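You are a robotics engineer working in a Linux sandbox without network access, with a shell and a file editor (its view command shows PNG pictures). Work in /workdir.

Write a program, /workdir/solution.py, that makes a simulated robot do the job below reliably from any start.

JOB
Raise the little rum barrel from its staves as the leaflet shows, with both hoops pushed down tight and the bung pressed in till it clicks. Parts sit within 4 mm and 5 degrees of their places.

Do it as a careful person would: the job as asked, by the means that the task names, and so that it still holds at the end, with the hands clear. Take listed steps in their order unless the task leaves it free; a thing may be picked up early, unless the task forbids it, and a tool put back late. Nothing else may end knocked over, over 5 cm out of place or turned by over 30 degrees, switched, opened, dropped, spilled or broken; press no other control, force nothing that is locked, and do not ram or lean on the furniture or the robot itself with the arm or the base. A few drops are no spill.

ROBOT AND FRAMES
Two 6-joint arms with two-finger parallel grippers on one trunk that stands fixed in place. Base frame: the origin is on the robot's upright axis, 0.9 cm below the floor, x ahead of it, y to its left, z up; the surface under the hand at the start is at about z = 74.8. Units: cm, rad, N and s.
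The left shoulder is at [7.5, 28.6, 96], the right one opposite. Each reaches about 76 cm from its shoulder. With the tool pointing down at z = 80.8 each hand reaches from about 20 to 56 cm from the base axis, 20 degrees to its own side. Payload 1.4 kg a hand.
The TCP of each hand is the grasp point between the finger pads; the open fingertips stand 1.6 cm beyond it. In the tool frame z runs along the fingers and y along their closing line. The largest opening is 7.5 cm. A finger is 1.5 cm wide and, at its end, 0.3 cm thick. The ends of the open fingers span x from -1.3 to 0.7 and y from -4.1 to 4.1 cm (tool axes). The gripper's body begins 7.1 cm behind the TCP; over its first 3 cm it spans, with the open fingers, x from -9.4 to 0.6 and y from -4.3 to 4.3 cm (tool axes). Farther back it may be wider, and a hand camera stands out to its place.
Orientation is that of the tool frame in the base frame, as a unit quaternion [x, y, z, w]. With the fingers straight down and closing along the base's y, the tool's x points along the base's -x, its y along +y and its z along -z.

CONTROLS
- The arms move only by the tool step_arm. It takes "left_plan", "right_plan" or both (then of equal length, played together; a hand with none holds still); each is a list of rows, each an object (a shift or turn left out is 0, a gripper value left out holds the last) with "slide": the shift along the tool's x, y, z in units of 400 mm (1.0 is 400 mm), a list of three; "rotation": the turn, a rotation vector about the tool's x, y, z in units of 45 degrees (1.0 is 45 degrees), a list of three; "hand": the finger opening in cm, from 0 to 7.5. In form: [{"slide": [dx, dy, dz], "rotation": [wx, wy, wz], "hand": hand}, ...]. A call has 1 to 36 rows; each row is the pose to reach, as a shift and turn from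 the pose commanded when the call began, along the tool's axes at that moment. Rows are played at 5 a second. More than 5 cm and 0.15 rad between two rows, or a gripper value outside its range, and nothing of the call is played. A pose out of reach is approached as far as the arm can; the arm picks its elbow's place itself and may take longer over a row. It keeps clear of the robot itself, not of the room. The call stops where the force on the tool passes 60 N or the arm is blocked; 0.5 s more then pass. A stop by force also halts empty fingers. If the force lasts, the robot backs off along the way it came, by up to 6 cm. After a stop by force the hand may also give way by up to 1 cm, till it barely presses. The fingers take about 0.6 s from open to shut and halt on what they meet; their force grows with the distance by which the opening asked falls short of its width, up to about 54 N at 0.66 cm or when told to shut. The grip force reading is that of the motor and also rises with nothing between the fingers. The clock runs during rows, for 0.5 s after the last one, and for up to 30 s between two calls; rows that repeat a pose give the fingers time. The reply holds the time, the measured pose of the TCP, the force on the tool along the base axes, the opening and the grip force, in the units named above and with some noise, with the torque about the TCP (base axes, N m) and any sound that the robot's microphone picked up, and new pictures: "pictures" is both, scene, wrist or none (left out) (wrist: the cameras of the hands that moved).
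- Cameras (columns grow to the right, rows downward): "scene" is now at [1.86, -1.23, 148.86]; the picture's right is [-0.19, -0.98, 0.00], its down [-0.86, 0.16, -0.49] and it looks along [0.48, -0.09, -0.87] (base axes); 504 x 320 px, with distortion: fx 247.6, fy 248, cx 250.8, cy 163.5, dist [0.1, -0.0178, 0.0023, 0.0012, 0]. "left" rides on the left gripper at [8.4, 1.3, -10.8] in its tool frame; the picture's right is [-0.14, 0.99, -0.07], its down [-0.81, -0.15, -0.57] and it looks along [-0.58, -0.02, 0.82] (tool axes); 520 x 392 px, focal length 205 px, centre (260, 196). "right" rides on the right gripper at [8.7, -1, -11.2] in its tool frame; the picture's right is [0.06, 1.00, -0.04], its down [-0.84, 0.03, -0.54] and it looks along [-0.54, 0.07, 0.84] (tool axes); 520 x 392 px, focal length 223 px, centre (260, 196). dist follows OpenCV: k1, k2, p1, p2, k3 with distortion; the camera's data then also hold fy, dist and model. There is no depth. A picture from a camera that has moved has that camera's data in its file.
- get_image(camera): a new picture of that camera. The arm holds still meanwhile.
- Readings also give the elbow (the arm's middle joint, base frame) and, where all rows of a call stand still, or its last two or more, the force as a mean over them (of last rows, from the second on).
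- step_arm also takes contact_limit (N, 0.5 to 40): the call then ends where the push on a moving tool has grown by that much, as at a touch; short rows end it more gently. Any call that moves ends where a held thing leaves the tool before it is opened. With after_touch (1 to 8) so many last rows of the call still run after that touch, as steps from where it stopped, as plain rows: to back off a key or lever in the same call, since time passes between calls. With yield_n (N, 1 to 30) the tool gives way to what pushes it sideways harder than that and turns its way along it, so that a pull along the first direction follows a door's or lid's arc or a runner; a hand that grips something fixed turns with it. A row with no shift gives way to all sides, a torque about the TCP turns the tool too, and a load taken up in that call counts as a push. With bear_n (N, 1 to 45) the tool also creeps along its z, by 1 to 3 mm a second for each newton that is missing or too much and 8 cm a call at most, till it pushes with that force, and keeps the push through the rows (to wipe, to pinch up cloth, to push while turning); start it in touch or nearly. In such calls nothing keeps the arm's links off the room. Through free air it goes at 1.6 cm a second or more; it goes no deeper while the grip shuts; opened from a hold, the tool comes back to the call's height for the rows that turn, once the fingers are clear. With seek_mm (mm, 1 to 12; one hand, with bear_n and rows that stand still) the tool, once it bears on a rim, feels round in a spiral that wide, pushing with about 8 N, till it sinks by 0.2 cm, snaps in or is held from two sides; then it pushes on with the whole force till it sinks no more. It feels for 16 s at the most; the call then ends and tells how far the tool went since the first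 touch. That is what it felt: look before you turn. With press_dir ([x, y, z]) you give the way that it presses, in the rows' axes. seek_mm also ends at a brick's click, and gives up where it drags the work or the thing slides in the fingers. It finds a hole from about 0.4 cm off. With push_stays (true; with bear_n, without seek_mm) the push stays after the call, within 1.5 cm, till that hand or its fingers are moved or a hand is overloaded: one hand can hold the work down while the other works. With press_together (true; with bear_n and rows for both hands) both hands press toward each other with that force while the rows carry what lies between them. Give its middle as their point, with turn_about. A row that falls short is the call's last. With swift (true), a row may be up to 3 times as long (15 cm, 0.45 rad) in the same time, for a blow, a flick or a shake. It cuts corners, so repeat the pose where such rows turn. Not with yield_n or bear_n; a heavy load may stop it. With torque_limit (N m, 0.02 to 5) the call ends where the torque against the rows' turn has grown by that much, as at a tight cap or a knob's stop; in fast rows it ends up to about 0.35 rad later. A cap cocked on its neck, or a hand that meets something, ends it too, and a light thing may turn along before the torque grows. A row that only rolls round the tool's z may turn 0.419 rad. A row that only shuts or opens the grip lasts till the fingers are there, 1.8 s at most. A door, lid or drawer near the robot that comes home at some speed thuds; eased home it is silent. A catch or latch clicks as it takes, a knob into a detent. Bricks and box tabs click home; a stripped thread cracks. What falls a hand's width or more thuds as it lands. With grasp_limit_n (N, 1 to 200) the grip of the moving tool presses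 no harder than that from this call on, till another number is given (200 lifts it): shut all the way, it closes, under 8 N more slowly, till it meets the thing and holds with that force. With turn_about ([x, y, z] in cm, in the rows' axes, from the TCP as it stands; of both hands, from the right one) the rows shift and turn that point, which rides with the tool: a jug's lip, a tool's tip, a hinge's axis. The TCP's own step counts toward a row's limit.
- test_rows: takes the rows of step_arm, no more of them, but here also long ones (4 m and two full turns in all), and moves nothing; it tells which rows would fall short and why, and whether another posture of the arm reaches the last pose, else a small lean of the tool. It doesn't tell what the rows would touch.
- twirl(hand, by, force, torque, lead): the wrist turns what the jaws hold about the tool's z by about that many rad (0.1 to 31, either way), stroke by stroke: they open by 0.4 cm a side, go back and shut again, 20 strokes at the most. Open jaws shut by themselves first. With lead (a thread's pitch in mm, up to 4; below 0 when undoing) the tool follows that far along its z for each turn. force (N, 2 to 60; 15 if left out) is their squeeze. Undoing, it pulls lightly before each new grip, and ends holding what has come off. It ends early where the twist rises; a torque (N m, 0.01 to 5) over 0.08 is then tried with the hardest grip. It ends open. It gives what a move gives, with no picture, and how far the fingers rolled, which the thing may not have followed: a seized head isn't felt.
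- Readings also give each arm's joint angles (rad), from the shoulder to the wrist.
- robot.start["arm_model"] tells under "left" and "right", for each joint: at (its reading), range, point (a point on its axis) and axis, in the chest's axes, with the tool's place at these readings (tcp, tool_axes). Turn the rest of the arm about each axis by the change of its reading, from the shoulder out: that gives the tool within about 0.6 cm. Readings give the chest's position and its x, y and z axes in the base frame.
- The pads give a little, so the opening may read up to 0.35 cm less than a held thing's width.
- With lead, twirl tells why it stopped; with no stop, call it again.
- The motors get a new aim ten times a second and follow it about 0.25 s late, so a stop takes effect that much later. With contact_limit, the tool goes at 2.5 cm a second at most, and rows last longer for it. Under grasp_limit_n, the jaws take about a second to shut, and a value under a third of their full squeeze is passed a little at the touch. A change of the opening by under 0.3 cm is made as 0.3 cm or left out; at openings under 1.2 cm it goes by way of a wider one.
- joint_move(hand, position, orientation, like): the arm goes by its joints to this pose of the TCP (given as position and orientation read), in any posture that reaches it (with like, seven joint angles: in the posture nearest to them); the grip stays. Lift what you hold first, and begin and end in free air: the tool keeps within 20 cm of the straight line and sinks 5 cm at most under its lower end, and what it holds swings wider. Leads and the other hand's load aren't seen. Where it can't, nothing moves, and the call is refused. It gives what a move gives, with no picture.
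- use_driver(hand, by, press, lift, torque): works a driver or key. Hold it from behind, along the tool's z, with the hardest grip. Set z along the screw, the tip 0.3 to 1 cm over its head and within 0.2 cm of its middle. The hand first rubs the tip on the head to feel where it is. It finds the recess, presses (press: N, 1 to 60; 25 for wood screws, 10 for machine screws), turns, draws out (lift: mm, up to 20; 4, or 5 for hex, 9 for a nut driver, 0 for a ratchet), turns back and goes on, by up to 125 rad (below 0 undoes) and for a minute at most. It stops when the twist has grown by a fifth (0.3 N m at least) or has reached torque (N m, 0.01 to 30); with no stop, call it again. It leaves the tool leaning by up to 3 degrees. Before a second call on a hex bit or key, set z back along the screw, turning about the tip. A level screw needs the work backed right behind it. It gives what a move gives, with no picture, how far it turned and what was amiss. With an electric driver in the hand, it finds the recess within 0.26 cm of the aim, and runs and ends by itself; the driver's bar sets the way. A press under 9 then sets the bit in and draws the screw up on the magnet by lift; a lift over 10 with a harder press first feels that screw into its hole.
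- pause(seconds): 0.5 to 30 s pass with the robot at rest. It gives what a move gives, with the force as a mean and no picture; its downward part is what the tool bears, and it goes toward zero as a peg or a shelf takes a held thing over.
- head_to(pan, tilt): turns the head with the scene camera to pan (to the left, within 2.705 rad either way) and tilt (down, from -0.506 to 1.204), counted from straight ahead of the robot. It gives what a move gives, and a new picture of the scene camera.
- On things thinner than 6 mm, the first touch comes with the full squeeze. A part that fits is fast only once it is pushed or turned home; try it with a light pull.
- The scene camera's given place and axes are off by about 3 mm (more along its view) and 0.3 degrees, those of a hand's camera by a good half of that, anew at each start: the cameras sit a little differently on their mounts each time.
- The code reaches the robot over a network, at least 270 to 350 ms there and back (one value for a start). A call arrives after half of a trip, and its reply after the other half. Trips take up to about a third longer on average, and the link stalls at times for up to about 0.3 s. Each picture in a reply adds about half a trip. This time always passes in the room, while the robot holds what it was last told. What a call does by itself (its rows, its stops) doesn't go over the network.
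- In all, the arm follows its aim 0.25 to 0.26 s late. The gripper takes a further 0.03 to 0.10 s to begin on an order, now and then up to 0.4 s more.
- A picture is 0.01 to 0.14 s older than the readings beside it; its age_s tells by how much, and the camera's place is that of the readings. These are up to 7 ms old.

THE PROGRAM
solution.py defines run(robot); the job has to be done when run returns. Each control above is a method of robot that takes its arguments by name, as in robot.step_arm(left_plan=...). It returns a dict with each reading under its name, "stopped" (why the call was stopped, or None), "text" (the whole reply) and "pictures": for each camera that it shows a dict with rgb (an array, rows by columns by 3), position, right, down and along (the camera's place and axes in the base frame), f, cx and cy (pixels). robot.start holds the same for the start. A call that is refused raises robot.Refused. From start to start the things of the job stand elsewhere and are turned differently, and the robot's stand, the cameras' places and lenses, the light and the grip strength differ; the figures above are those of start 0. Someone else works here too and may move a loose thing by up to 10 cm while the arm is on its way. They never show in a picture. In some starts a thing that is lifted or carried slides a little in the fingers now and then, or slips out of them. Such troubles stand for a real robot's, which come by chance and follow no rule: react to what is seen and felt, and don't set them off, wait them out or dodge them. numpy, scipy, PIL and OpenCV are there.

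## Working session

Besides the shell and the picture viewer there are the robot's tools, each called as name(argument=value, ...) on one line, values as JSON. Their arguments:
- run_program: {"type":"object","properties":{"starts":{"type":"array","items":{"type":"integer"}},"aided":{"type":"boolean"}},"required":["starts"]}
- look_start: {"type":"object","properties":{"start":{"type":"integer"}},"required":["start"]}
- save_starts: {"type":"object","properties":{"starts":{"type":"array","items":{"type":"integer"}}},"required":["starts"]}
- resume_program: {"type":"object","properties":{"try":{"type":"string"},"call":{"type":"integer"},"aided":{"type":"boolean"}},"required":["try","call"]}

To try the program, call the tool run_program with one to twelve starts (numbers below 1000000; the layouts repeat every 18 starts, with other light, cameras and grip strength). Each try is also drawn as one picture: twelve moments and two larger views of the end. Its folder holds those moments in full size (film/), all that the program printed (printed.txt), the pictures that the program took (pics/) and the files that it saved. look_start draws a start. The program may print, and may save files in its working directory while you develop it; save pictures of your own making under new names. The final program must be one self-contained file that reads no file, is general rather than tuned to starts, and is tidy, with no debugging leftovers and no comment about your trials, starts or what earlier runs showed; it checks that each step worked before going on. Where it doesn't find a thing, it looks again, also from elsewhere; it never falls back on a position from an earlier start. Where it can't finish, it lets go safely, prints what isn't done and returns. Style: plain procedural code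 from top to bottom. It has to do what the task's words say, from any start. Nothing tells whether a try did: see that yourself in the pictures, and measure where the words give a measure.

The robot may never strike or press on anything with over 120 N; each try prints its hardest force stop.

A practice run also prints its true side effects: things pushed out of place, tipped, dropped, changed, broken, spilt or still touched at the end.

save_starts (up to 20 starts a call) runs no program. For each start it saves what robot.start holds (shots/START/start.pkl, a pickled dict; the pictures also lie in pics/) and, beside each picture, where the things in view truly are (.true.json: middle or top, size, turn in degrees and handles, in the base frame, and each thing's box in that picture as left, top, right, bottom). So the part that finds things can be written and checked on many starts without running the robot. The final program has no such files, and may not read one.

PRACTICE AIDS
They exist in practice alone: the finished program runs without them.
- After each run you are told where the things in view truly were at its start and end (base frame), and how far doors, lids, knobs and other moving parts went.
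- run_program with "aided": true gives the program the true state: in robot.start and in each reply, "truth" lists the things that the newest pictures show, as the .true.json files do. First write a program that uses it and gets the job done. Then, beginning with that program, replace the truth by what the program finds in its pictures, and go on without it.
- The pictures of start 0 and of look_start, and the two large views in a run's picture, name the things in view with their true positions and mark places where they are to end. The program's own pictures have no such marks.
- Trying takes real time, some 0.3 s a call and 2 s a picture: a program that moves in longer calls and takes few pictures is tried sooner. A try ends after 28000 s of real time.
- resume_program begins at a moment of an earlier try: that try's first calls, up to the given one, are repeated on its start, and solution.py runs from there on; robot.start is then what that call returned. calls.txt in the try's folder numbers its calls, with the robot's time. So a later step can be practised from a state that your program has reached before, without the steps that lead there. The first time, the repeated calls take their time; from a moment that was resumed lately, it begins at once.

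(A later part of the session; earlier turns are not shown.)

```bash
cd /workdir && wc -l src/*.py dev/hooks.py && cat src/9_job.py
```

```text
   145 src/1_geometry.py
   165 src/2_shapes.py
   214 src/3_calibration.py
    74 src/4_vision.py
   173 src/5_fitting.py
   309 src/6_finding.py
   250 src/7_moving.py
   515 src/8_taking.py
   333 src/9_job.py
    65 dev/hooks.py
  2243 total


# ---------------------------------------------------------------- the job

SURVEY = np.array([[0.89, -0.14, 1.63, 1.3, 1.6, 0.88], [-0.44, -0.21, 2.13, 1.01, 0.9, 1.86], [-0.42, -0.06, 1.89, 1.3, 1.41, -0.33],
                   [0.9, 0.15, 1.86, 0.75, 2.32, -1.83], [0.64, 0.74, 0.84, 1.3, 1.79, -1.89], [0.05, 0.47, 1.28, 1.42, 1.98, -1.83],
                   [-0.31, 0.28, 1.4, 1.13, 1.53, -1.88], [-0.47, -0.24, 1.88, 0.93, 1.57, -1.68]])
BARREL_TOP = GROOVE_HEIGHT + 2 * STAVE_END
SEAT_HEIGHTS = {"wide hoop": 12.8, "head": 16.35, "small hoop": 16.39, "bung": 17.28}
PRESSED_AT = {"wide hoop": (6.35, 1.76), "head": (3.0, 0.78), "small hoop": (5.9, 1.48), "bung": (0, 2.8)}     # radius, height
SPIRAL = spin(EZ, np.arange(19) * 1.1) @ shift(np.r_[np.linspace(0, 0.4, 18), 0]) @ spin(EZ, np.arange(19) * -1.1)


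def get_bearings(w):
    views = []
    for hand in HANDS:
        set_command(w, hand, tool_pose(hand, PARKED))
    for hand in HANDS:
        for q in [*SURVEY, PARKED]:
            if set_command(w, hand, tool_pose(hand, q)):
                views.append(picture(w, hand))
    calibrate(w, views)
    find_table(w, views)
    find_size(w, views)
    find_things(w, views)
    take_stock(w, views)
    dev_look(w, views[3:5])  # DEV


def look_around(w):
    """Looks over the table from fresh places, also at where missing things last were."""
    views = []
    missing = [thing["was"][:3, 3] for thing in w["things"] if thing["T"] is None and "was" in thing]
    for hand in HANDS:
        if w["arms"][hand]["held"]:
            continue
        scene, tour = scene_for(w, hand, 0), list((SURVEY + w["dice"].normal(0, 0.04, SURVEY.shape)))
        for point in missing[:2]:
            q, cameras = viewpoints(w, hand, np.r_[point[:2], w["table"]], (34, 40), (0.9, 1.2))
            high = tool_pose(hand, q)[:, 2, 3] > w["table"] + 20
            tour += [first_clear(w, scene, q[high], cameras[high, :3, 3] @ way, 3) for way in (EX, -EX + EY, -EX - EY)]
        for q in tour:
            if q is not None and clearance(w, scene, q)[0] > 2.5:
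                travel(w, hand, q, 0)
                views.append(picture(w, hand))
        park(w, hand)
    take_stock(w, views)
    dev_look(w, views[3:5])  # DEV
    say("stock", " ".join("%s:%s" % (t["kind"][:4], "LOST" if t["T"] is None else "%d" % (100 * t["support"])) for t in w["things"]))  # DEV


def site_costs(w, sites):
    """For each of these sites of the foot: how awkward its farthest slot is for the hands."""
    grips = grips_for(w, "oak stave")
    tools = stave_seat(w, np.arange(0, 8, 0.5), 4.5, 1.5)[:, None] @ grips["T"][by_upper_end(grips) & (grips["slide"] == 0)]
    tools = shift(*np.transpose(sites), w["table"])[:, None, None] @ tools
    return 1.2 / np.max([postures(w, hand, tools)[1] for hand in HANDS], (0, 3)).min(1).clip(0.01)


def place_foot(w):
    """Stands the foot where the hands reach all round it, with nothing lying on it."""
    foot, sites = the(w, "foot"), np.transpose(grid(np.arange(30, 50.1, 1.0), np.arange(-16, 16.1, 1.0)))
    awkward = site_costs(w, sites) + 0.1 * norm(sites - [38, 0]) + 99 * (inside_table(w, sites) < 10)
    for _ in range(10):
        others, here = known(w, foot), foot["T"][:2, 3]
        gaps = np.array([plan_of(w, [other]).query(np.r_[[here], sites])[0] - 8.3 * w["size"] for other in others])
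        gaps[:, 0] += [2.5 if hull(w, other)[:, 2].max() < w["table"] + 3.5 or other["kind"] not in PARTS else 1 for other in others]
        bother = np.array([1.5 + 3 * upright(other, other["T"]) if other["kind"] in PARTS else 99 for other in others])
        stay = np.inf if holder(w, foot) else site_costs(w, [here])[0] + 0.1 * norm(here - [38, 0]) - 1.5
        best = np.argmin(np.r_[stay, awkward + bother @ (gaps[:, 1:] < 0.7) + 0.2 * (2.5 - gaps[:, 1:]).clip(0, 1.8).sum(0)])
        site = np.r_[[here], sites][best]
        in_way = [other for other, gap in zip(others, gaps[:, [0, best]].min(1)) if gap < 0.7 and other["kind"] in PARTS]
        say("site", site, [t["kind"] for t in in_way])  # DEV
        if in_way and not holder(w, foot):
            move_part(w, min(in_way, key=lambda other: len(burden(w, other)) * 99 + min(ease_of_taking(w, other), 50)), site)
        elif best:
            move_part(w, foot, site, shift(*site, w["table"]) @ spin(EZ, np.arange(0, 6.2, 0.26)))
        else:
            return
    raise RuntimeError("no room for the foot")


def move_part(w, thing, site, places=None):
    """Lays a part aside or at one of these places. Where it can't be taken yet, does one thing toward that."""
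    if holder(w, thing) or not burden(w, thing) and np.isfinite(ease_of_taking(w, thing)):
        set_down(w, thing, free_places(w, thing, site) if places is None else places)
    elif not free_up(w, thing, site):
        raise RuntimeError("no way to get at the %s" % thing["kind"])


def gather_parts(w):
    """Brings nearer the parts that no hand could take with the barrel standing in the way."""
    for _ in range(8):
        foot = the(w, "foot")["T"]
        later = w | {"things": w["things"] + [{"kind": "oak stave", "T": foot @ stave_seat(w, slot, out=0.5)} for slot in range(8)]}
        hard = [thing for thing in loose(w, *PARTS) if ease_of_taking(later, thing, neighbours(w, thing)) > 9]
        if not hard:
            return
        move_part(w, min(hard, key=lambda thing: len(burden(w, thing)) * 99 + min(ease_of_taking(w, thing), 50)), foot[:2, 3])


def band_view(w, slot):
    """A low, close picture of the foot's band at this slot, if a hand can take one."""
    frame = the(w, "foot")["T"] @ spin(EZ, slot * EIGHTH) @ shift(6 * w["size"], 0, 3.5 * w["size"])
    point, options = frame[:3, 3], []
    for hand in HANDS:
        scene = scene_for(w, hand, 0, alone=True)
        q, cameras = viewpoints(w, hand, point, (13, 15, 18, 22), (0.2, 0.35, 0.5, 0.65))
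        sight = cameras[:, :3, 3] - point
        cost = norm(sight) / 15 - 3 * unit(sight) @ frame[:3, 0] + w["dice"].uniform(0, 0.2, len(q))
        cost += sum(np.isfinite(scene["points"].query(point + far * unit(sight), distance_upper_bound=0.8)[0]) for far in range(3, 13))
        best = first_clear(w, scene, q, cost, 2)
        if best is not None:
            options.append((cost[norm(q - best).argmin()], hand, best))
    cost, hand, q = min(options, key=lambda option: option[0], default=(np.inf, None, None))
    say("band view", slot, cost, hand)  # DEV
    if cost > 0.5:
        return []
    park(w, OTHER[hand])
    travel(w, hand, q, 0)
    return look(w, hand, reaches=(12, 7, 4, 2))


def stave_seat(w, slot, height=0.0, out=0.0, lean=0.0, aside=0.0):
    """In the foot's frame: a stave in its slot, or with its lower end so far from there."""
    heel = w["size"] * np.array([-1.1, 0, -STAVE_END])
    return (spin(EZ, slot * EIGHTH) @ shift(w["size"] * STAVE_RADIUS + heel[0] + out, aside, w["size"] * GROOVE_HEIGHT + height)
            @ spin(EY, lean) @ shift(*-heel))


def take_posts(w, hand, first, last, point, facing, opening=None):
    """Takes a hand to the first of the poses that it is to work in, and the other to watch the point; all in the foot's frame."""
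    foot = the(w, "foot")
    working = joints_for(hand, foot["T"] @ np.array([first, last]))
    park(w, OTHER[hand])
    travel(w, hand, working[0], opening)
    watch(w, OTHER[hand], apply(foot["T"], point), working, foot["T"][:3, :3] @ facing)
    look(w, *HANDS, reaches=(12, 7, 4, 2))
    confirm(w, foot)


def bring(w, things, places, point, facing=0 * EX):
    """Holds one of these like things over one of these places in the foot's frame. Gives hand, thing and place."""
    hand, number = fetch(w, things, the(w, "foot")["T"] @ places)
    thing, in_hand = w["arms"][hand]["held"], w["arms"][hand]["grip"]
    take_posts(w, hand, hovering(thing, places[number]) @ inverse(in_hand), places[number] @ inverse(in_hand), point, facing)
    confirm(w, thing)
    snap(w, "over")  # DEV
    return hand, thing, places[number]


def raise_stave(w, kind, slot):
    foot, seat = the(w, "foot"), stave_seat(w, slot)
    hand, thing, _ = bring(w, loose(w, kind), seat[None], apply(seat, -3 * EZ), seat[:3, 0])
    steer(w, hand, foot, stave_seat(w, slot, 3.6, 1.0, 0.04), HANDS, 0.2)
    steer(w, hand, foot, stave_seat(w, slot, 3.3, 0.25, 0.04), HANDS, 0.12)
    steer(w, hand, foot, stave_seat(w, slot, 1.7, 0.2, 0.03), HANDS, 0.1)
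    steer(w, hand, foot, stave_seat(w, slot, 0.7, 0.1, 0.02), HANDS, 0.15, 2)
    steer(w, hand, foot, stave_seat(w, slot, -0.2, 0.0, 0.01), HANDS, 0.3, 2)
    let_go(w, hand)
    look(w, *HANDS)
    say("seated", difference(inverse(foot["T"] @ stave_seat(w, slot)) @ thing["T"], pose()) * [57, 57, 57, 1, 1, 1])  # DEV
    confirm(w, thing)
    thing["seat"] = slot
    park(w, hand)


def seat_of(w, kind, rise=0.0, yaw=0.0):
    """In the foot's frame: a hoop, the head or the bung in its place, or so far above it."""
    return shift(0, 0, w["size"] * SEAT_HEIGHTS[kind] + rise) @ spin(EZ, yaw)


def off_seat(w, thing):
    """How far a hoop, the head or the bung is above its place, how far beside it, and how much it is tilted."""
    T = inverse(the(w, "foot")["T"] @ seat_of(w, thing["kind"])) @ thing["T"]
    say("  off seat", thing["kind"], T[2, 3], T[:2, 3], np.degrees(T[:2, 2]), thing["support"])  # DEV
    return T[2, 3], norm(T[:2, 3]), norm(T[:2, 2])


def find_on_barrel(w, thing):
    """Finds a part that may have sunk or tilted on its way down to its place."""
    foot = the(w, "foot")["T"]
    now = inverse(foot @ seat_of(w, thing["kind"])) @ thing["T"]
    rise, bearing = grid(np.linspace(0, now[2, 3], 5)[:-1], np.arange(0, 6.2, 1.05))
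    tilt = np.minimum(rise, now[2, 3] - rise) / 6
    guesses = seat_of(w, thing["kind"], rise, bearing) @ spin(EY, tilt) @ spin(EZ, np.arctan2(now[1, 0], now[0, 0]) - bearing)
    relocate(w, thing, np.r_[[thing["T"]], foot @ guesses[5:]], *HANDS)
    confirm(w, thing)


def plan_press(w, thing, pressed):
    """The hand and its pose, in the foot's frame, for pressing a part where it stands high, away from the sides just pressed."""
    foot, (radius, height) = the(w, "foot")["T"], w["size"] * np.array(PRESSED_AT[thing["kind"]])
    bearing, lean, slant, yaw = grid(np.arange(0, 6.2, 0.26), [-0.1, 0, 0.1, 0.2], np.arange(-0.45, 0.5, 0.15), np.arange(-0.9, 1, 0.3))
    out = spin(EZ, bearing)[:, :3, 0]
    now = inverse(foot) @ thing["T"]
    spots = now[:3, 3] + height * now[:3, 2] + radius * (out - np.outer(out @ now[:3, 2], now[:3, 2]))
    tools = shift(*spots.T) @ spin(EZ, bearing) @ spin(EY, np.pi + lean) @ spin(EX, slant) @ spin(EZ, yaw) @ shift(0, 0, -FINGERTIP)
    own = 3 * abs(lean) + 4 * slant ** 2 + 0.7 * yaw ** 2 - 4 * spots[:, 2] / (np.ptp(spots[:, 2]) + 0.4)
    own += sum(weight * out @ side for weight, side in zip((1, 0.7), pressed[::-1]))
    options = []
    for hand in HANDS:
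        costs, q = reach_costs(w, hand, 0.06, *(foot @ shift(0, 0, up) @ tools for up in (0, -1.5, 3)))
        costs = with_air(w, scene_for(w, hand, 0, [thing], alone=True), q, costs + own, -0.6)
        options.append((costs.min(), hand, tools[costs.argmin()], out[costs.argmin()]))
    cost, *plan = min(options, key=lambda option: option[0])
    if np.isinf(cost):
        raise RuntimeError("no hand can press on the %s" % thing["kind"])
    return plan


def press(w, thing, force, pressed):
    """Presses a part down with the shut fingertips, and notes the side. Gives the replies' text."""
    foot, text = the(w, "foot"), ""
    hand, place, side = plan_press(w, thing, pressed)
    say("press", thing["kind"], hand, foot["T"][:3, :3] @ side, (foot["T"] @ place)[:3, 2])  # DEV
    pressed.append(side)
    take_posts(w, hand, shift(0, 0, 3) @ place, place, place[:3, 3] * [0.5, 0.5, 1] - 2 * EZ, side, 0)
    steer(w, hand, foot, shift(0, 0, 0.7) @ place, HANDS, 0.15, 3)
    glide(w, hand, foot["T"] @ shift(0, 0, -0.4) @ place, step=0.3)
    for push in (2, 4, 6, 9, 15, (15 + force) / 2, force, force):
        text += bear(w, hand, -push * EZ, foot["T"] @ place)
        tip = apply(inverse(foot["T"] @ seat_of(w, thing["kind"])) @ tool(w, hand), FINGERTIP * EZ)
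        say("  tip", push, norm(tip[:2]), tip[2] - w["size"] * PRESSED_AT[thing["kind"]][1])  # DEV
        if tip[2] < w["size"] * PRESSED_AT[thing["kind"]][1] - 0.8 - 0.03 * push or "click" in text:
            break
    bear(w, hand, -EZ, foot["T"] @ place)
    glide(w, hand, shift(0, 0, 4) @ tool(w, hand))
    find_on_barrel(w, thing)
    return text


def fit_hoop(w, kind):
    foot, thing, pressed = the(w, "foot"), the(w, kind), []
    if holder(w, thing) or off_seat(w, thing)[1] > 1.5:
        hand, _, place = bring(w, [thing], shift(0, 0, w["size"] * BARREL_TOP - 0.5) @ spin(EZ, np.arange(0, 6.2, 0.26)), BARREL_TOP * EZ)
        for height, within in ((1.6, 0.3), (0.8, 0.12), (0.3, 0.3), (0, 0.4)):
            steer(w, hand, foot, shift(0, 0, height) @ place, HANDS, within, 3)
        let_go(w, hand)
        find_on_barrel(w, thing)
        snap(w, "laid on")  # DEV
    for _ in range(10):
        rise, aside, tilt = off_seat(w, thing)
        if len(pressed) >= 3 and rise + 6 * tilt < 0.3:
            thing["seat"] = kind
            return
        press(w, thing, 25, pressed)
        snap(w, "pressed")  # DEV
    raise RuntimeError("the %s would not go down" % kind)


def work_in(w, hand, push, *places):
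    """Moves what the hand holds over these places while it pushes so, all in the foot's frame, and looks."""
    foot = the(w, "foot")["T"]
    text = bear(w, hand, foot[:3, :3] @ push, *foot @ places @ inverse(w["arms"][hand]["grip"]))
    check_hold(w, hand)
    look(w, *HANDS)
    off_seat(w, w["arms"][hand]["held"])  # DEV
    return text


def fit_head(w):
    """Dips one edge of the head between the staves, slides it home against them, and levels it onto their ledge."""
    foot, thing, pressed = the(w, "foot"), the(w, "head"), []
    if holder(w, thing) or abs(off_seat(w, thing)[0]) > 0.9:
        hand, _, seat = bring(w, [thing], seat_of(w, "head", 0, np.arange(8) * EIGHTH), BARREL_TOP * EZ)
        steer(w, hand, foot, seat @ shift(-0.6, 0, 2.7) @ spin(EY, 0.15), HANDS, 0.15, 3)
        steer(w, hand, foot, seat @ shift(-0.6, 0, 1.9) @ spin(EY, 0.15), HANDS, 0.25, 2)
        work_in(w, hand, -3 * EZ, seat @ shift(-0.6) @ spin(EY, 0.15))
        wiggle = shift(0, 0.3 * np.array([0, 1, -1, 1, -1, 0])) @ spin(EZ, 0.04 * np.array([0, 1, 1, -1, -1, 0]))
        for tilt in (0.15, 0.12, 0.05, 0):
            work_in(w, hand, 7 * tilt * seat[:3, 0] - 4 * EZ, *seat @ shift(2 * tilt) @ wiggle @ spin(EY, tilt))
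        for push in (6, 9, 12):
            if off_seat(w, thing)[0] > 0.3:
                work_in(w, hand, -push * EZ, *seat @ SPIRAL)
        work_in(w, hand, -EZ, seat)
        let_go(w, hand)
        find_on_barrel(w, thing)
    for _ in range(3):
        rise, aside, tilt = off_seat(w, thing)
        if rise + 4 * tilt < 0.35 and aside < 0.5:
            thing["seat"] = "head"
            return
        press(w, thing, 15, pressed)
    raise RuntimeError("the head would not go in")


def fit_bung(w):
    foot, thing, text = the(w, "foot"), the(w, "bung"), ""
    if holder(w, thing) or off_seat(w, thing)[1] > 0.7:
        hand, _, seat = bring(w, [thing], seat_of(w, "bung", 0.6, np.arange(0, 6.2, 0.26)), BARREL_TOP * EZ)
        for height, within in ((1.8, 0.2), (1.0, 0.08), (0.6, 0.2)):
            seat[:2, 3] = apply(inverse(foot["T"]) @ the(w, "head")["T"], 2.2 * EZ)[:2]
            steer(w, hand, foot, shift(0, 0, height) @ seat, HANDS, within, 3)
        for push in (2, 4, 6, 8):
            if off_seat(w, thing)[0] > 0.75:
                text += work_in(w, hand, -push * EZ, *seat @ SPIRAL)
        work_in(w, hand, -EZ, seat)
        snap(w, "bung in")  # DEV
        let_go(w, hand)
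        find_on_barrel(w, thing)
    for force in (35, 45):
        if "click" in text + press(w, thing, force, []):
            thing["seat"] = "bung"
            return
    raise RuntimeError("the bung did not click")


def withdraw(w, hand):
    """Backs the hand off the straight way that gives it the most air, and parks it."""
    scene, start = scene_for(w, hand), tool(w, hand)
    if clearance(w, scene, joints(w, hand))[0] < 1:
        ways = unit(np.array([EZ, -start[:3, 2], EZ - start[:3, 2], EZ - EX]))
        q, room = postures(w, hand, shift(*np.transpose(np.arange(1, 6)[:, None, None] * ways)) @ start)
        air = np.where(room.min(1) > 0, clearance(w, scene, q).reshape(room.shape).clip(max=1).sum(1), -99)
        glide(w, hand, shift(*5 * ways[air.argmax()]) @ start)
    park(w, hand)


def attempt(w, tries, step, *details):
    """Does a step of the job, and begins it anew after a trouble. Tells whether it was done."""
    for number in range(tries):
        try:
            for hand in sorted(HANDS, key=lambda hand: bool(w["arms"][hand]["held"])):
                withdraw(w, hand)
            if len(known(w)) < len(KINDS) or number % 2 == 0 < number:
                look_around(w)
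            step(w, *details)
            return True
        except (RuntimeError, w["robot"].Refused) as trouble:
            say("TROUBLE", trouble, traceback.format_exc().count("File"), [l.split()[-1] for l in traceback.format_exc().split("\n") if "File" in l])  # DEV
            print("Trouble:", trouble)
    return False
```

```bash
cd /workdir && cat src/7_moving.py
```

```text
# ---------------------------------------------------------------- keeping clear of things

AIR = 1.6          # clearance kept on the way from place to place
PARKED = np.array([-0.45, -0.1, 1.6, 1.2, 1.57, 0])
JOINT_WEIGHT = np.array([1.5, 1.5, 1.2, 0.8, 0.7, 0.5])
BALL_MARGIN = np.r_[np.tile(np.interp(FINGER_BALLS[:, 2], [-7, -1], [0.4, 0]), 2), [0.4] * len(PALM_BALLS), [1.0] * 10]


def hull(w, thing):
    """Points on a thing's skin and edges, with a berth around the tap."""
    shape = SHAPES[thing["kind"]]
    berth = (0.5 * (shape["paint"] == BRASS)[:, None] * shape["normal"])[shape["skin face"]]
    return apply(thing["T"], w["size"] * np.r_[shape["skin"] + berth, shape["edge"][shape["crease"]]])


def scene_for(w, hand, opening=None, without=(), alone=False):
    """What this arm has to keep clear of, and what it carries."""
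    arm, other = w["arms"][hand], w["arms"][OTHER[hand]]
    points = [hull(w, thing)[::4 if thing["kind"] == "leaflet" else 1]
              for thing in known(w, arm["held"], other["held"] if alone else None, *without)]
    points = np.concatenate(points + [np.zeros((1, 3))])
    scene = {"hand": hand, "opening": arm["opening"] if opening is None else opening, "load": np.zeros((0, 3)),
             "points": cKDTree(points, balanced_tree=False), "floor": w["table"],
             "other": None if alone else arm_balls(OTHER[hand], joints(w, OTHER[hand]), other["opening"])}
    return carrying(w, scene, arm["held"], arm["grip"]) if arm["held"] else scene


def carrying(w, scene, thing, in_hand):
    points = SHAPES[thing["kind"]]["edge"]
    return scene | {"load": apply(in_hand, w["size"] * points[np.linspace(0, len(points) - 1, 90).astype(int)])}


def clearance(w, scene, q):
    """For each posture: how far the arm and its load are from everything else, up to 3 cm."""
    q = np.reshape(q, (-1, 6))
    centres, radii = arm_balls(scene["hand"], q, scene["opening"])
    load = apply(tool_pose(scene["hand"], q), scene["load"])
    centres, radii = np.concatenate([centres, load], 1), np.r_[radii + BALL_MARGIN, np.zeros(load.shape[1])]
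    x, y, z = np.moveaxis(centres, -1, 0)
    plate = np.hypot(np.maximum(x - 14.5, 0), np.maximum(abs(z - 85) - 5, 0))
    mast = np.hypot(np.maximum(x - 11, 0), np.maximum(abs(y) - 12, 0))
    gaps = np.minimum(np.minimum(plate, mast), z - scene["floor"])
    for group, reach in ((radii < 1, 4), (radii >= 1, 9)):
        gaps[:, group] = np.minimum(gaps[:, group], scene["points"].query(centres[:, group], eps=0.03, distance_upper_bound=reach)[0])
    if scene["other"]:
        apart = cdist(centres.reshape(-1, 3), scene["other"][0]) - scene["other"][1]
        gaps = np.minimum(gaps, apart.min(1).reshape(gaps.shape))
    return np.minimum((gaps - radii).min(1), 3.0)


def joint_line(start, goal, step):
    return np.linspace(start, goal, int(norm((goal - start) * JOINT_WEIGHT) / step) + 2)


def tool_line(start, goal, step):
    change = difference(goal, start)
    shares = np.linspace(0, 1, int(max(norm(change[3:]), 15 * norm(change[:3])) / step) + 2)[1:]
    return np.array([nudged(start, share * change) for share in shares])


def plan_route(w, scene, start, goal):
    """Postures that lead from start to goal through free air, with any load kept over the table."""
    def air(q):
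        if not len(scene["load"]):
            return clearance(w, scene, q)
        return np.minimum(clearance(w, scene, q), inside_table(w, apply(tool_pose(scene["hand"], q), scene["load"]).mean(1)) - 1)

    ends, wanted = air(np.array([start, goal])) - 0.15, AIR

    def passable(q):
        away = np.minimum(ends[0] + 4 * norm((q - start) * JOINT_WEIGHT), ends[1] + 4 * norm((q - goal) * JOINT_WEIGHT))
        return air(q) >= np.minimum(away, wanted)

    trees = [[start]], [[goal]]       # each entry is a route from that end
    for round_number in range(70):
        wanted = np.interp(round_number, [15, 60], [AIR, 0.4])
        tips = [np.array([route[-1] for route in tree]) for tree in trees]
        apart = cdist(tips[0] * JOINT_WEIGHT, tips[1] * JOINT_WEIGHT)
        for _ in range(min(round_number * 3 + 1, 6)):
            a, b = np.unravel_index(np.argmin(apart + w["dice"].uniform(0, 9, (len(apart), 1)) + w["dice"].uniform(0, 9, len(apart.T))), apart.shape)
            if passable(joint_line(tips[0][a], tips[1][b], 0.04)).all():
                route, short = trees[0][a] + trees[1][b][::-1], [0]
                while short[-1] < len(route) - 1:
                    short.append(next(k for k in range(len(route) - 1, 0, -1)
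                                      if k == short[-1] + 1 or passable(joint_line(route[short[-1]], route[k], 0.04)).all()))
                return [route[k] for k in short]
        for tree, tip in zip(trees, tips):
            aims = w["dice"].choice(tip, 30) + w["dice"].normal([0, -0.5, 0, 0, 0, 0], 1 / JOINT_WEIGHT, (30, 6)) * w["dice"].uniform(0.05, 0.7, (30, 1))
            aims = aims.clip(JOINT_LOW + 0.15, JOINT_HIGH - 0.15)
            nearest = cdist(aims * JOINT_WEIGHT, tip * JOINT_WEIGHT).argmin(1)
            step = (aims - tip[nearest]) / np.maximum(norm((aims - tip[nearest]) * JOINT_WEIGHT) / 0.4, 1)[:, None]
            lines = tip[nearest] + np.linspace(0.1, 1, 10)[:, None, None] * step
            free = passable(lines.reshape(-1, 6)).reshape(10, -1).cumprod(0).sum(0)
            tree.extend([tree[nearest[k]] + [lines[free[k] - 2, k]] for k in np.flatnonzero(free > 1)])
    raise RuntimeError("no free way for the %s arm" % scene["hand"])


def postures(w, hand, poses):
    """True joint angles for these tool poses, and how far the motors then are from their stops."""
    q = joints_for(hand, poses)
    made_up = q - joints_for(hand, shift(*-root_shift(w, hand)) @ poses)
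    read = q - w["arms"][hand]["errors"][:6] - made_up / np.maximum(abs(made_up).max(-1, keepdims=True) / MOST_MADE_UP, 1)
    return q, np.minimum(joint_room(read), joint_room(q + [0, 0, 0.1, 0, 0, 0]))


# ---------------------------------------------------------------- moving and looking

def play_rows(w, hand, commands, opening=None):
    arm = w["arms"][hand]
    rows = [{"slide": (step[:3, 3] / 40).tolist(), "rotation": (Rotation.from_matrix(step[:3, :3]).as_rotvec() / EIGHTH).tolist()}
            for step in inverse(arm["command"]) @ commands]
    if opening is not None:
        rows[0]["hand"] = float(np.clip(opening, 0, 7.5))
    reply = w["robot"].step_arm(**{hand + "_plan": rows})
    note_readings(w, reply)
    DEV['cmd'] = commands[-1]; dev_reply(w, hand, reply)  # DEV
    if reply["stopped"]:
        line = np.concatenate([tool_line(a, b, 0.1) for a, b in zip([arm["command"], *commands], commands)])
        arm.update(command=line[norm(line[:, :3, 3] - reply[hand + "_position"]).argmin()], adrift=True)
        raise RuntimeError("the %s arm was stopped: %s" % (hand, reply["stopped"]))
    arm["command"] = commands[-1]
    return reply["text"]


def strain(w, hand, q, push):
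    """How far the soft joints' commands have to lead them, to bear what the hand holds and to push so with the fingertips."""
    arm, T = w["arms"][hand], tool_pose(hand, q)
    torque = push @ jacobian(hand, q, apply(T, FINGERTIP * EZ))[3:]
    if arm["held"]:
        torque += WEIGHTS[arm["held"]["kind"]] * jacobian(hand, q, (T @ arm["grip"])[:3, 3])[5]
    return torque / STIFFNESS


def follow(w, hand, path, opening=None, push=0 * EZ):
    """Goes through these true postures, leading each joint by what friction, load and push hold back. Gives the replies' text."""
    arm = w["arms"][hand]
    at, way, lead, commands = arm["read"], arm["way"], np.zeros(6), [arm["command"]]
    errors = joint_errors(w, hand, at)
    for q, arm["push"] in zip(path, np.linspace(arm["push"] * push.any(), push, len(path) + 1)[1:]):
        errors = joint_errors(w, hand, q - joint_errors(w, hand, q - errors, way), way)
        way, lead = np.clip(way + (q - errors - at) / 0.003, -1, 1), np.clip(lead + 2.5 * (q - errors - at), -LAG, LAG)
        at = q - errors
        commands.extend(tool_line(commands[-1], tool_pose(hand, at + lead + strain(w, hand, q, arm["push"])), 2.1))
    arm["aim"] = at  # DEV
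    return "".join(play_rows(w, hand, commands[first:first + 36], opening) for first in range(1, len(commands), 36))


def glide(w, hand, *poses, step=0.7, push=0 * EZ):
    """Moves the tool along straight lines through these poses."""
    line = np.concatenate([tool_line(a, b, step) for a, b in zip((tool(w, hand),) + poses, poses)])
    path, room = postures(w, hand, np.repeat(line, 1 + push.any() * 4 // len(line), 0))
    if room.min() < -0.05:
        raise RuntimeError("out of the %s arm's reach" % hand)
    return follow(w, hand, path, push=push)


def bear(w, hand, push, *poses):
    """Pushes with this force while the tool passes over these poses, at whatever height it has got to."""
    sunk = tool(w, hand)[2, 3] - poses[0][2, 3]
    return glide(w, hand, *shift(0, 0, sunk) @ poses, step=0.3, push=push)


def travel(w, hand, goal, opening=None):
    """Takes the arm to a posture through free air."""
    arm = w["arms"][hand]
    scene = scene_for(w, hand, max(opening or 0, arm["opening"]))
    route = plan_route(w, scene, joints(w, hand), goal)
    path = np.concatenate([joint_line(a, b, 0.075) for a, b in zip(route, route[1:])])
    follow(w, hand, path, opening)
    if arm["adrift"]:
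        set_command(w, hand, arm["command"])
    check_hold(w, hand)


def set_command(w, hand, T):
    """Gives the arm an absolute aim, from which later rows are counted."""
    try:
        reply = w["robot"].joint_move(hand=hand, position=T[:3, 3].tolist(),
                                      orientation=Rotation.from_matrix(T[:3, :3]).as_quat().tolist())
    except w["robot"].Refused as refusal:
        print("refused", refusal)  # DEV
        return False
    note_readings(w, reply)
    w["arms"][hand].update(command=read_pose(reply, hand) if reply["stopped"] else T, adrift=bool(reply["stopped"]))
    return not reply["stopped"]


def set_fingers(w, hand, opening):
    play_rows(w, hand, [w["arms"][hand]["command"]] * 2, opening)


def check_hold(w, hand):
    arm = w["arms"][hand]
    if arm["held"] and arm["width"] > 0.6 and arm["opening"] < 0.3:
        thing, arm["held"] = arm["held"], None
        lose(thing)
        raise RuntimeError("the %s slipped out of the %s hand" % (thing["kind"], hand))


def picture(w, hand):
    reply = w["robot"].get_image(camera=hand)
    note_readings(w, reply)
    return new_view(w, hand, reply["pictures"][hand]) | {"call": DEV["n"]}  # DEV
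    return new_view(w, hand, reply["pictures"][hand])


def look(w, *hands, reaches=(8, 4, 2)):
    """Takes pictures with these hands and corrects all beliefs by them."""
    views = [picture(w, hand) for hand in hands]
    for thing in known(w):
        forget(w, thing["terms"], np.repeat([0.015, 0.12] if holder(w, thing) else [0.002, 0.02], 3), 1.0)
    fit_world(w, views, reaches, PLAY / 4, 42)
    dev_look(w, views)  # DEV
    return views


def viewpoints(w, hand, point, distances, slopes):
    """Postures in which this hand's camera has the point in the free part of its picture, and the cameras' poses."""
    bearing, slope, distance, roll, aside = grid(np.arange(0, 6.2, 0.35), slopes, distances, np.arange(0, 6.2, 0.4), [-0.35, 0, 0.35])
    cameras = (shift(*point) @ spin(EZ, bearing) @ spin(EY, np.pi / 2 + slope) @ shift(0, 0, -distance) @ spin(EZ, roll)
               @ spin(EY, aside) @ spin(EX, -0.33))
    q, room = postures(w, hand, cameras @ inverse(mount(w, hand)))
    return q[room > 0.08], cameras[room > 0.08]


def first_clear(w, scene, q, cost, air):
    """The cheapest of these postures that has so much air around it."""
    order = np.argsort(cost)[:1500]
    for first in range(0, len(order), 50):
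        clear = clearance(w, scene, q[order[first:first + 50]]) >= air
        if clear.any():
            return q[order[first + clear.argmax()]]
    return None


def watch(w, hand, point, working, facing=0 * EX, slopes=(0.35, 0.6, 0.85)):
    """Takes this hand to where its camera sees the point while the other arm is in the working postures."""
    centres, radii = arm_balls(OTHER[hand], working, 4)
    centres, radii = centres[:, radii > 1].reshape(-1, 3), np.tile(radii[radii > 1], len(working))
    q, cameras = viewpoints(w, hand, point, (20, 24, 29, 35), slopes)
    sight = cameras[:, :3, 3] - point
    hidden = sum((cdist(point + share * sight, centres) < radii + 1).any(1) for share in (0.3, 0.45, 0.6, 0.8))
    alike = abs(unit(sight) @ unit((tool_pose(OTHER[hand], working[-1]) @ mount(w, OTHER[hand]))[:3, 3] - point))
    cost = norm(sight) / 12 + 2 * hidden + alike - 0.8 * unit(sight) @ facing + 0.15 * norm((q - joints(w, hand)) * JOINT_WEIGHT)
    scene = scene_for(w, hand)
    scene["other"] = (np.r_[scene["other"][0], centres, [point]], np.r_[scene["other"][1], radii + 2, 7])
    best = first_clear(w, scene, q, cost, 2.5)
    travel(w, hand, PARKED if best is None else best)
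```

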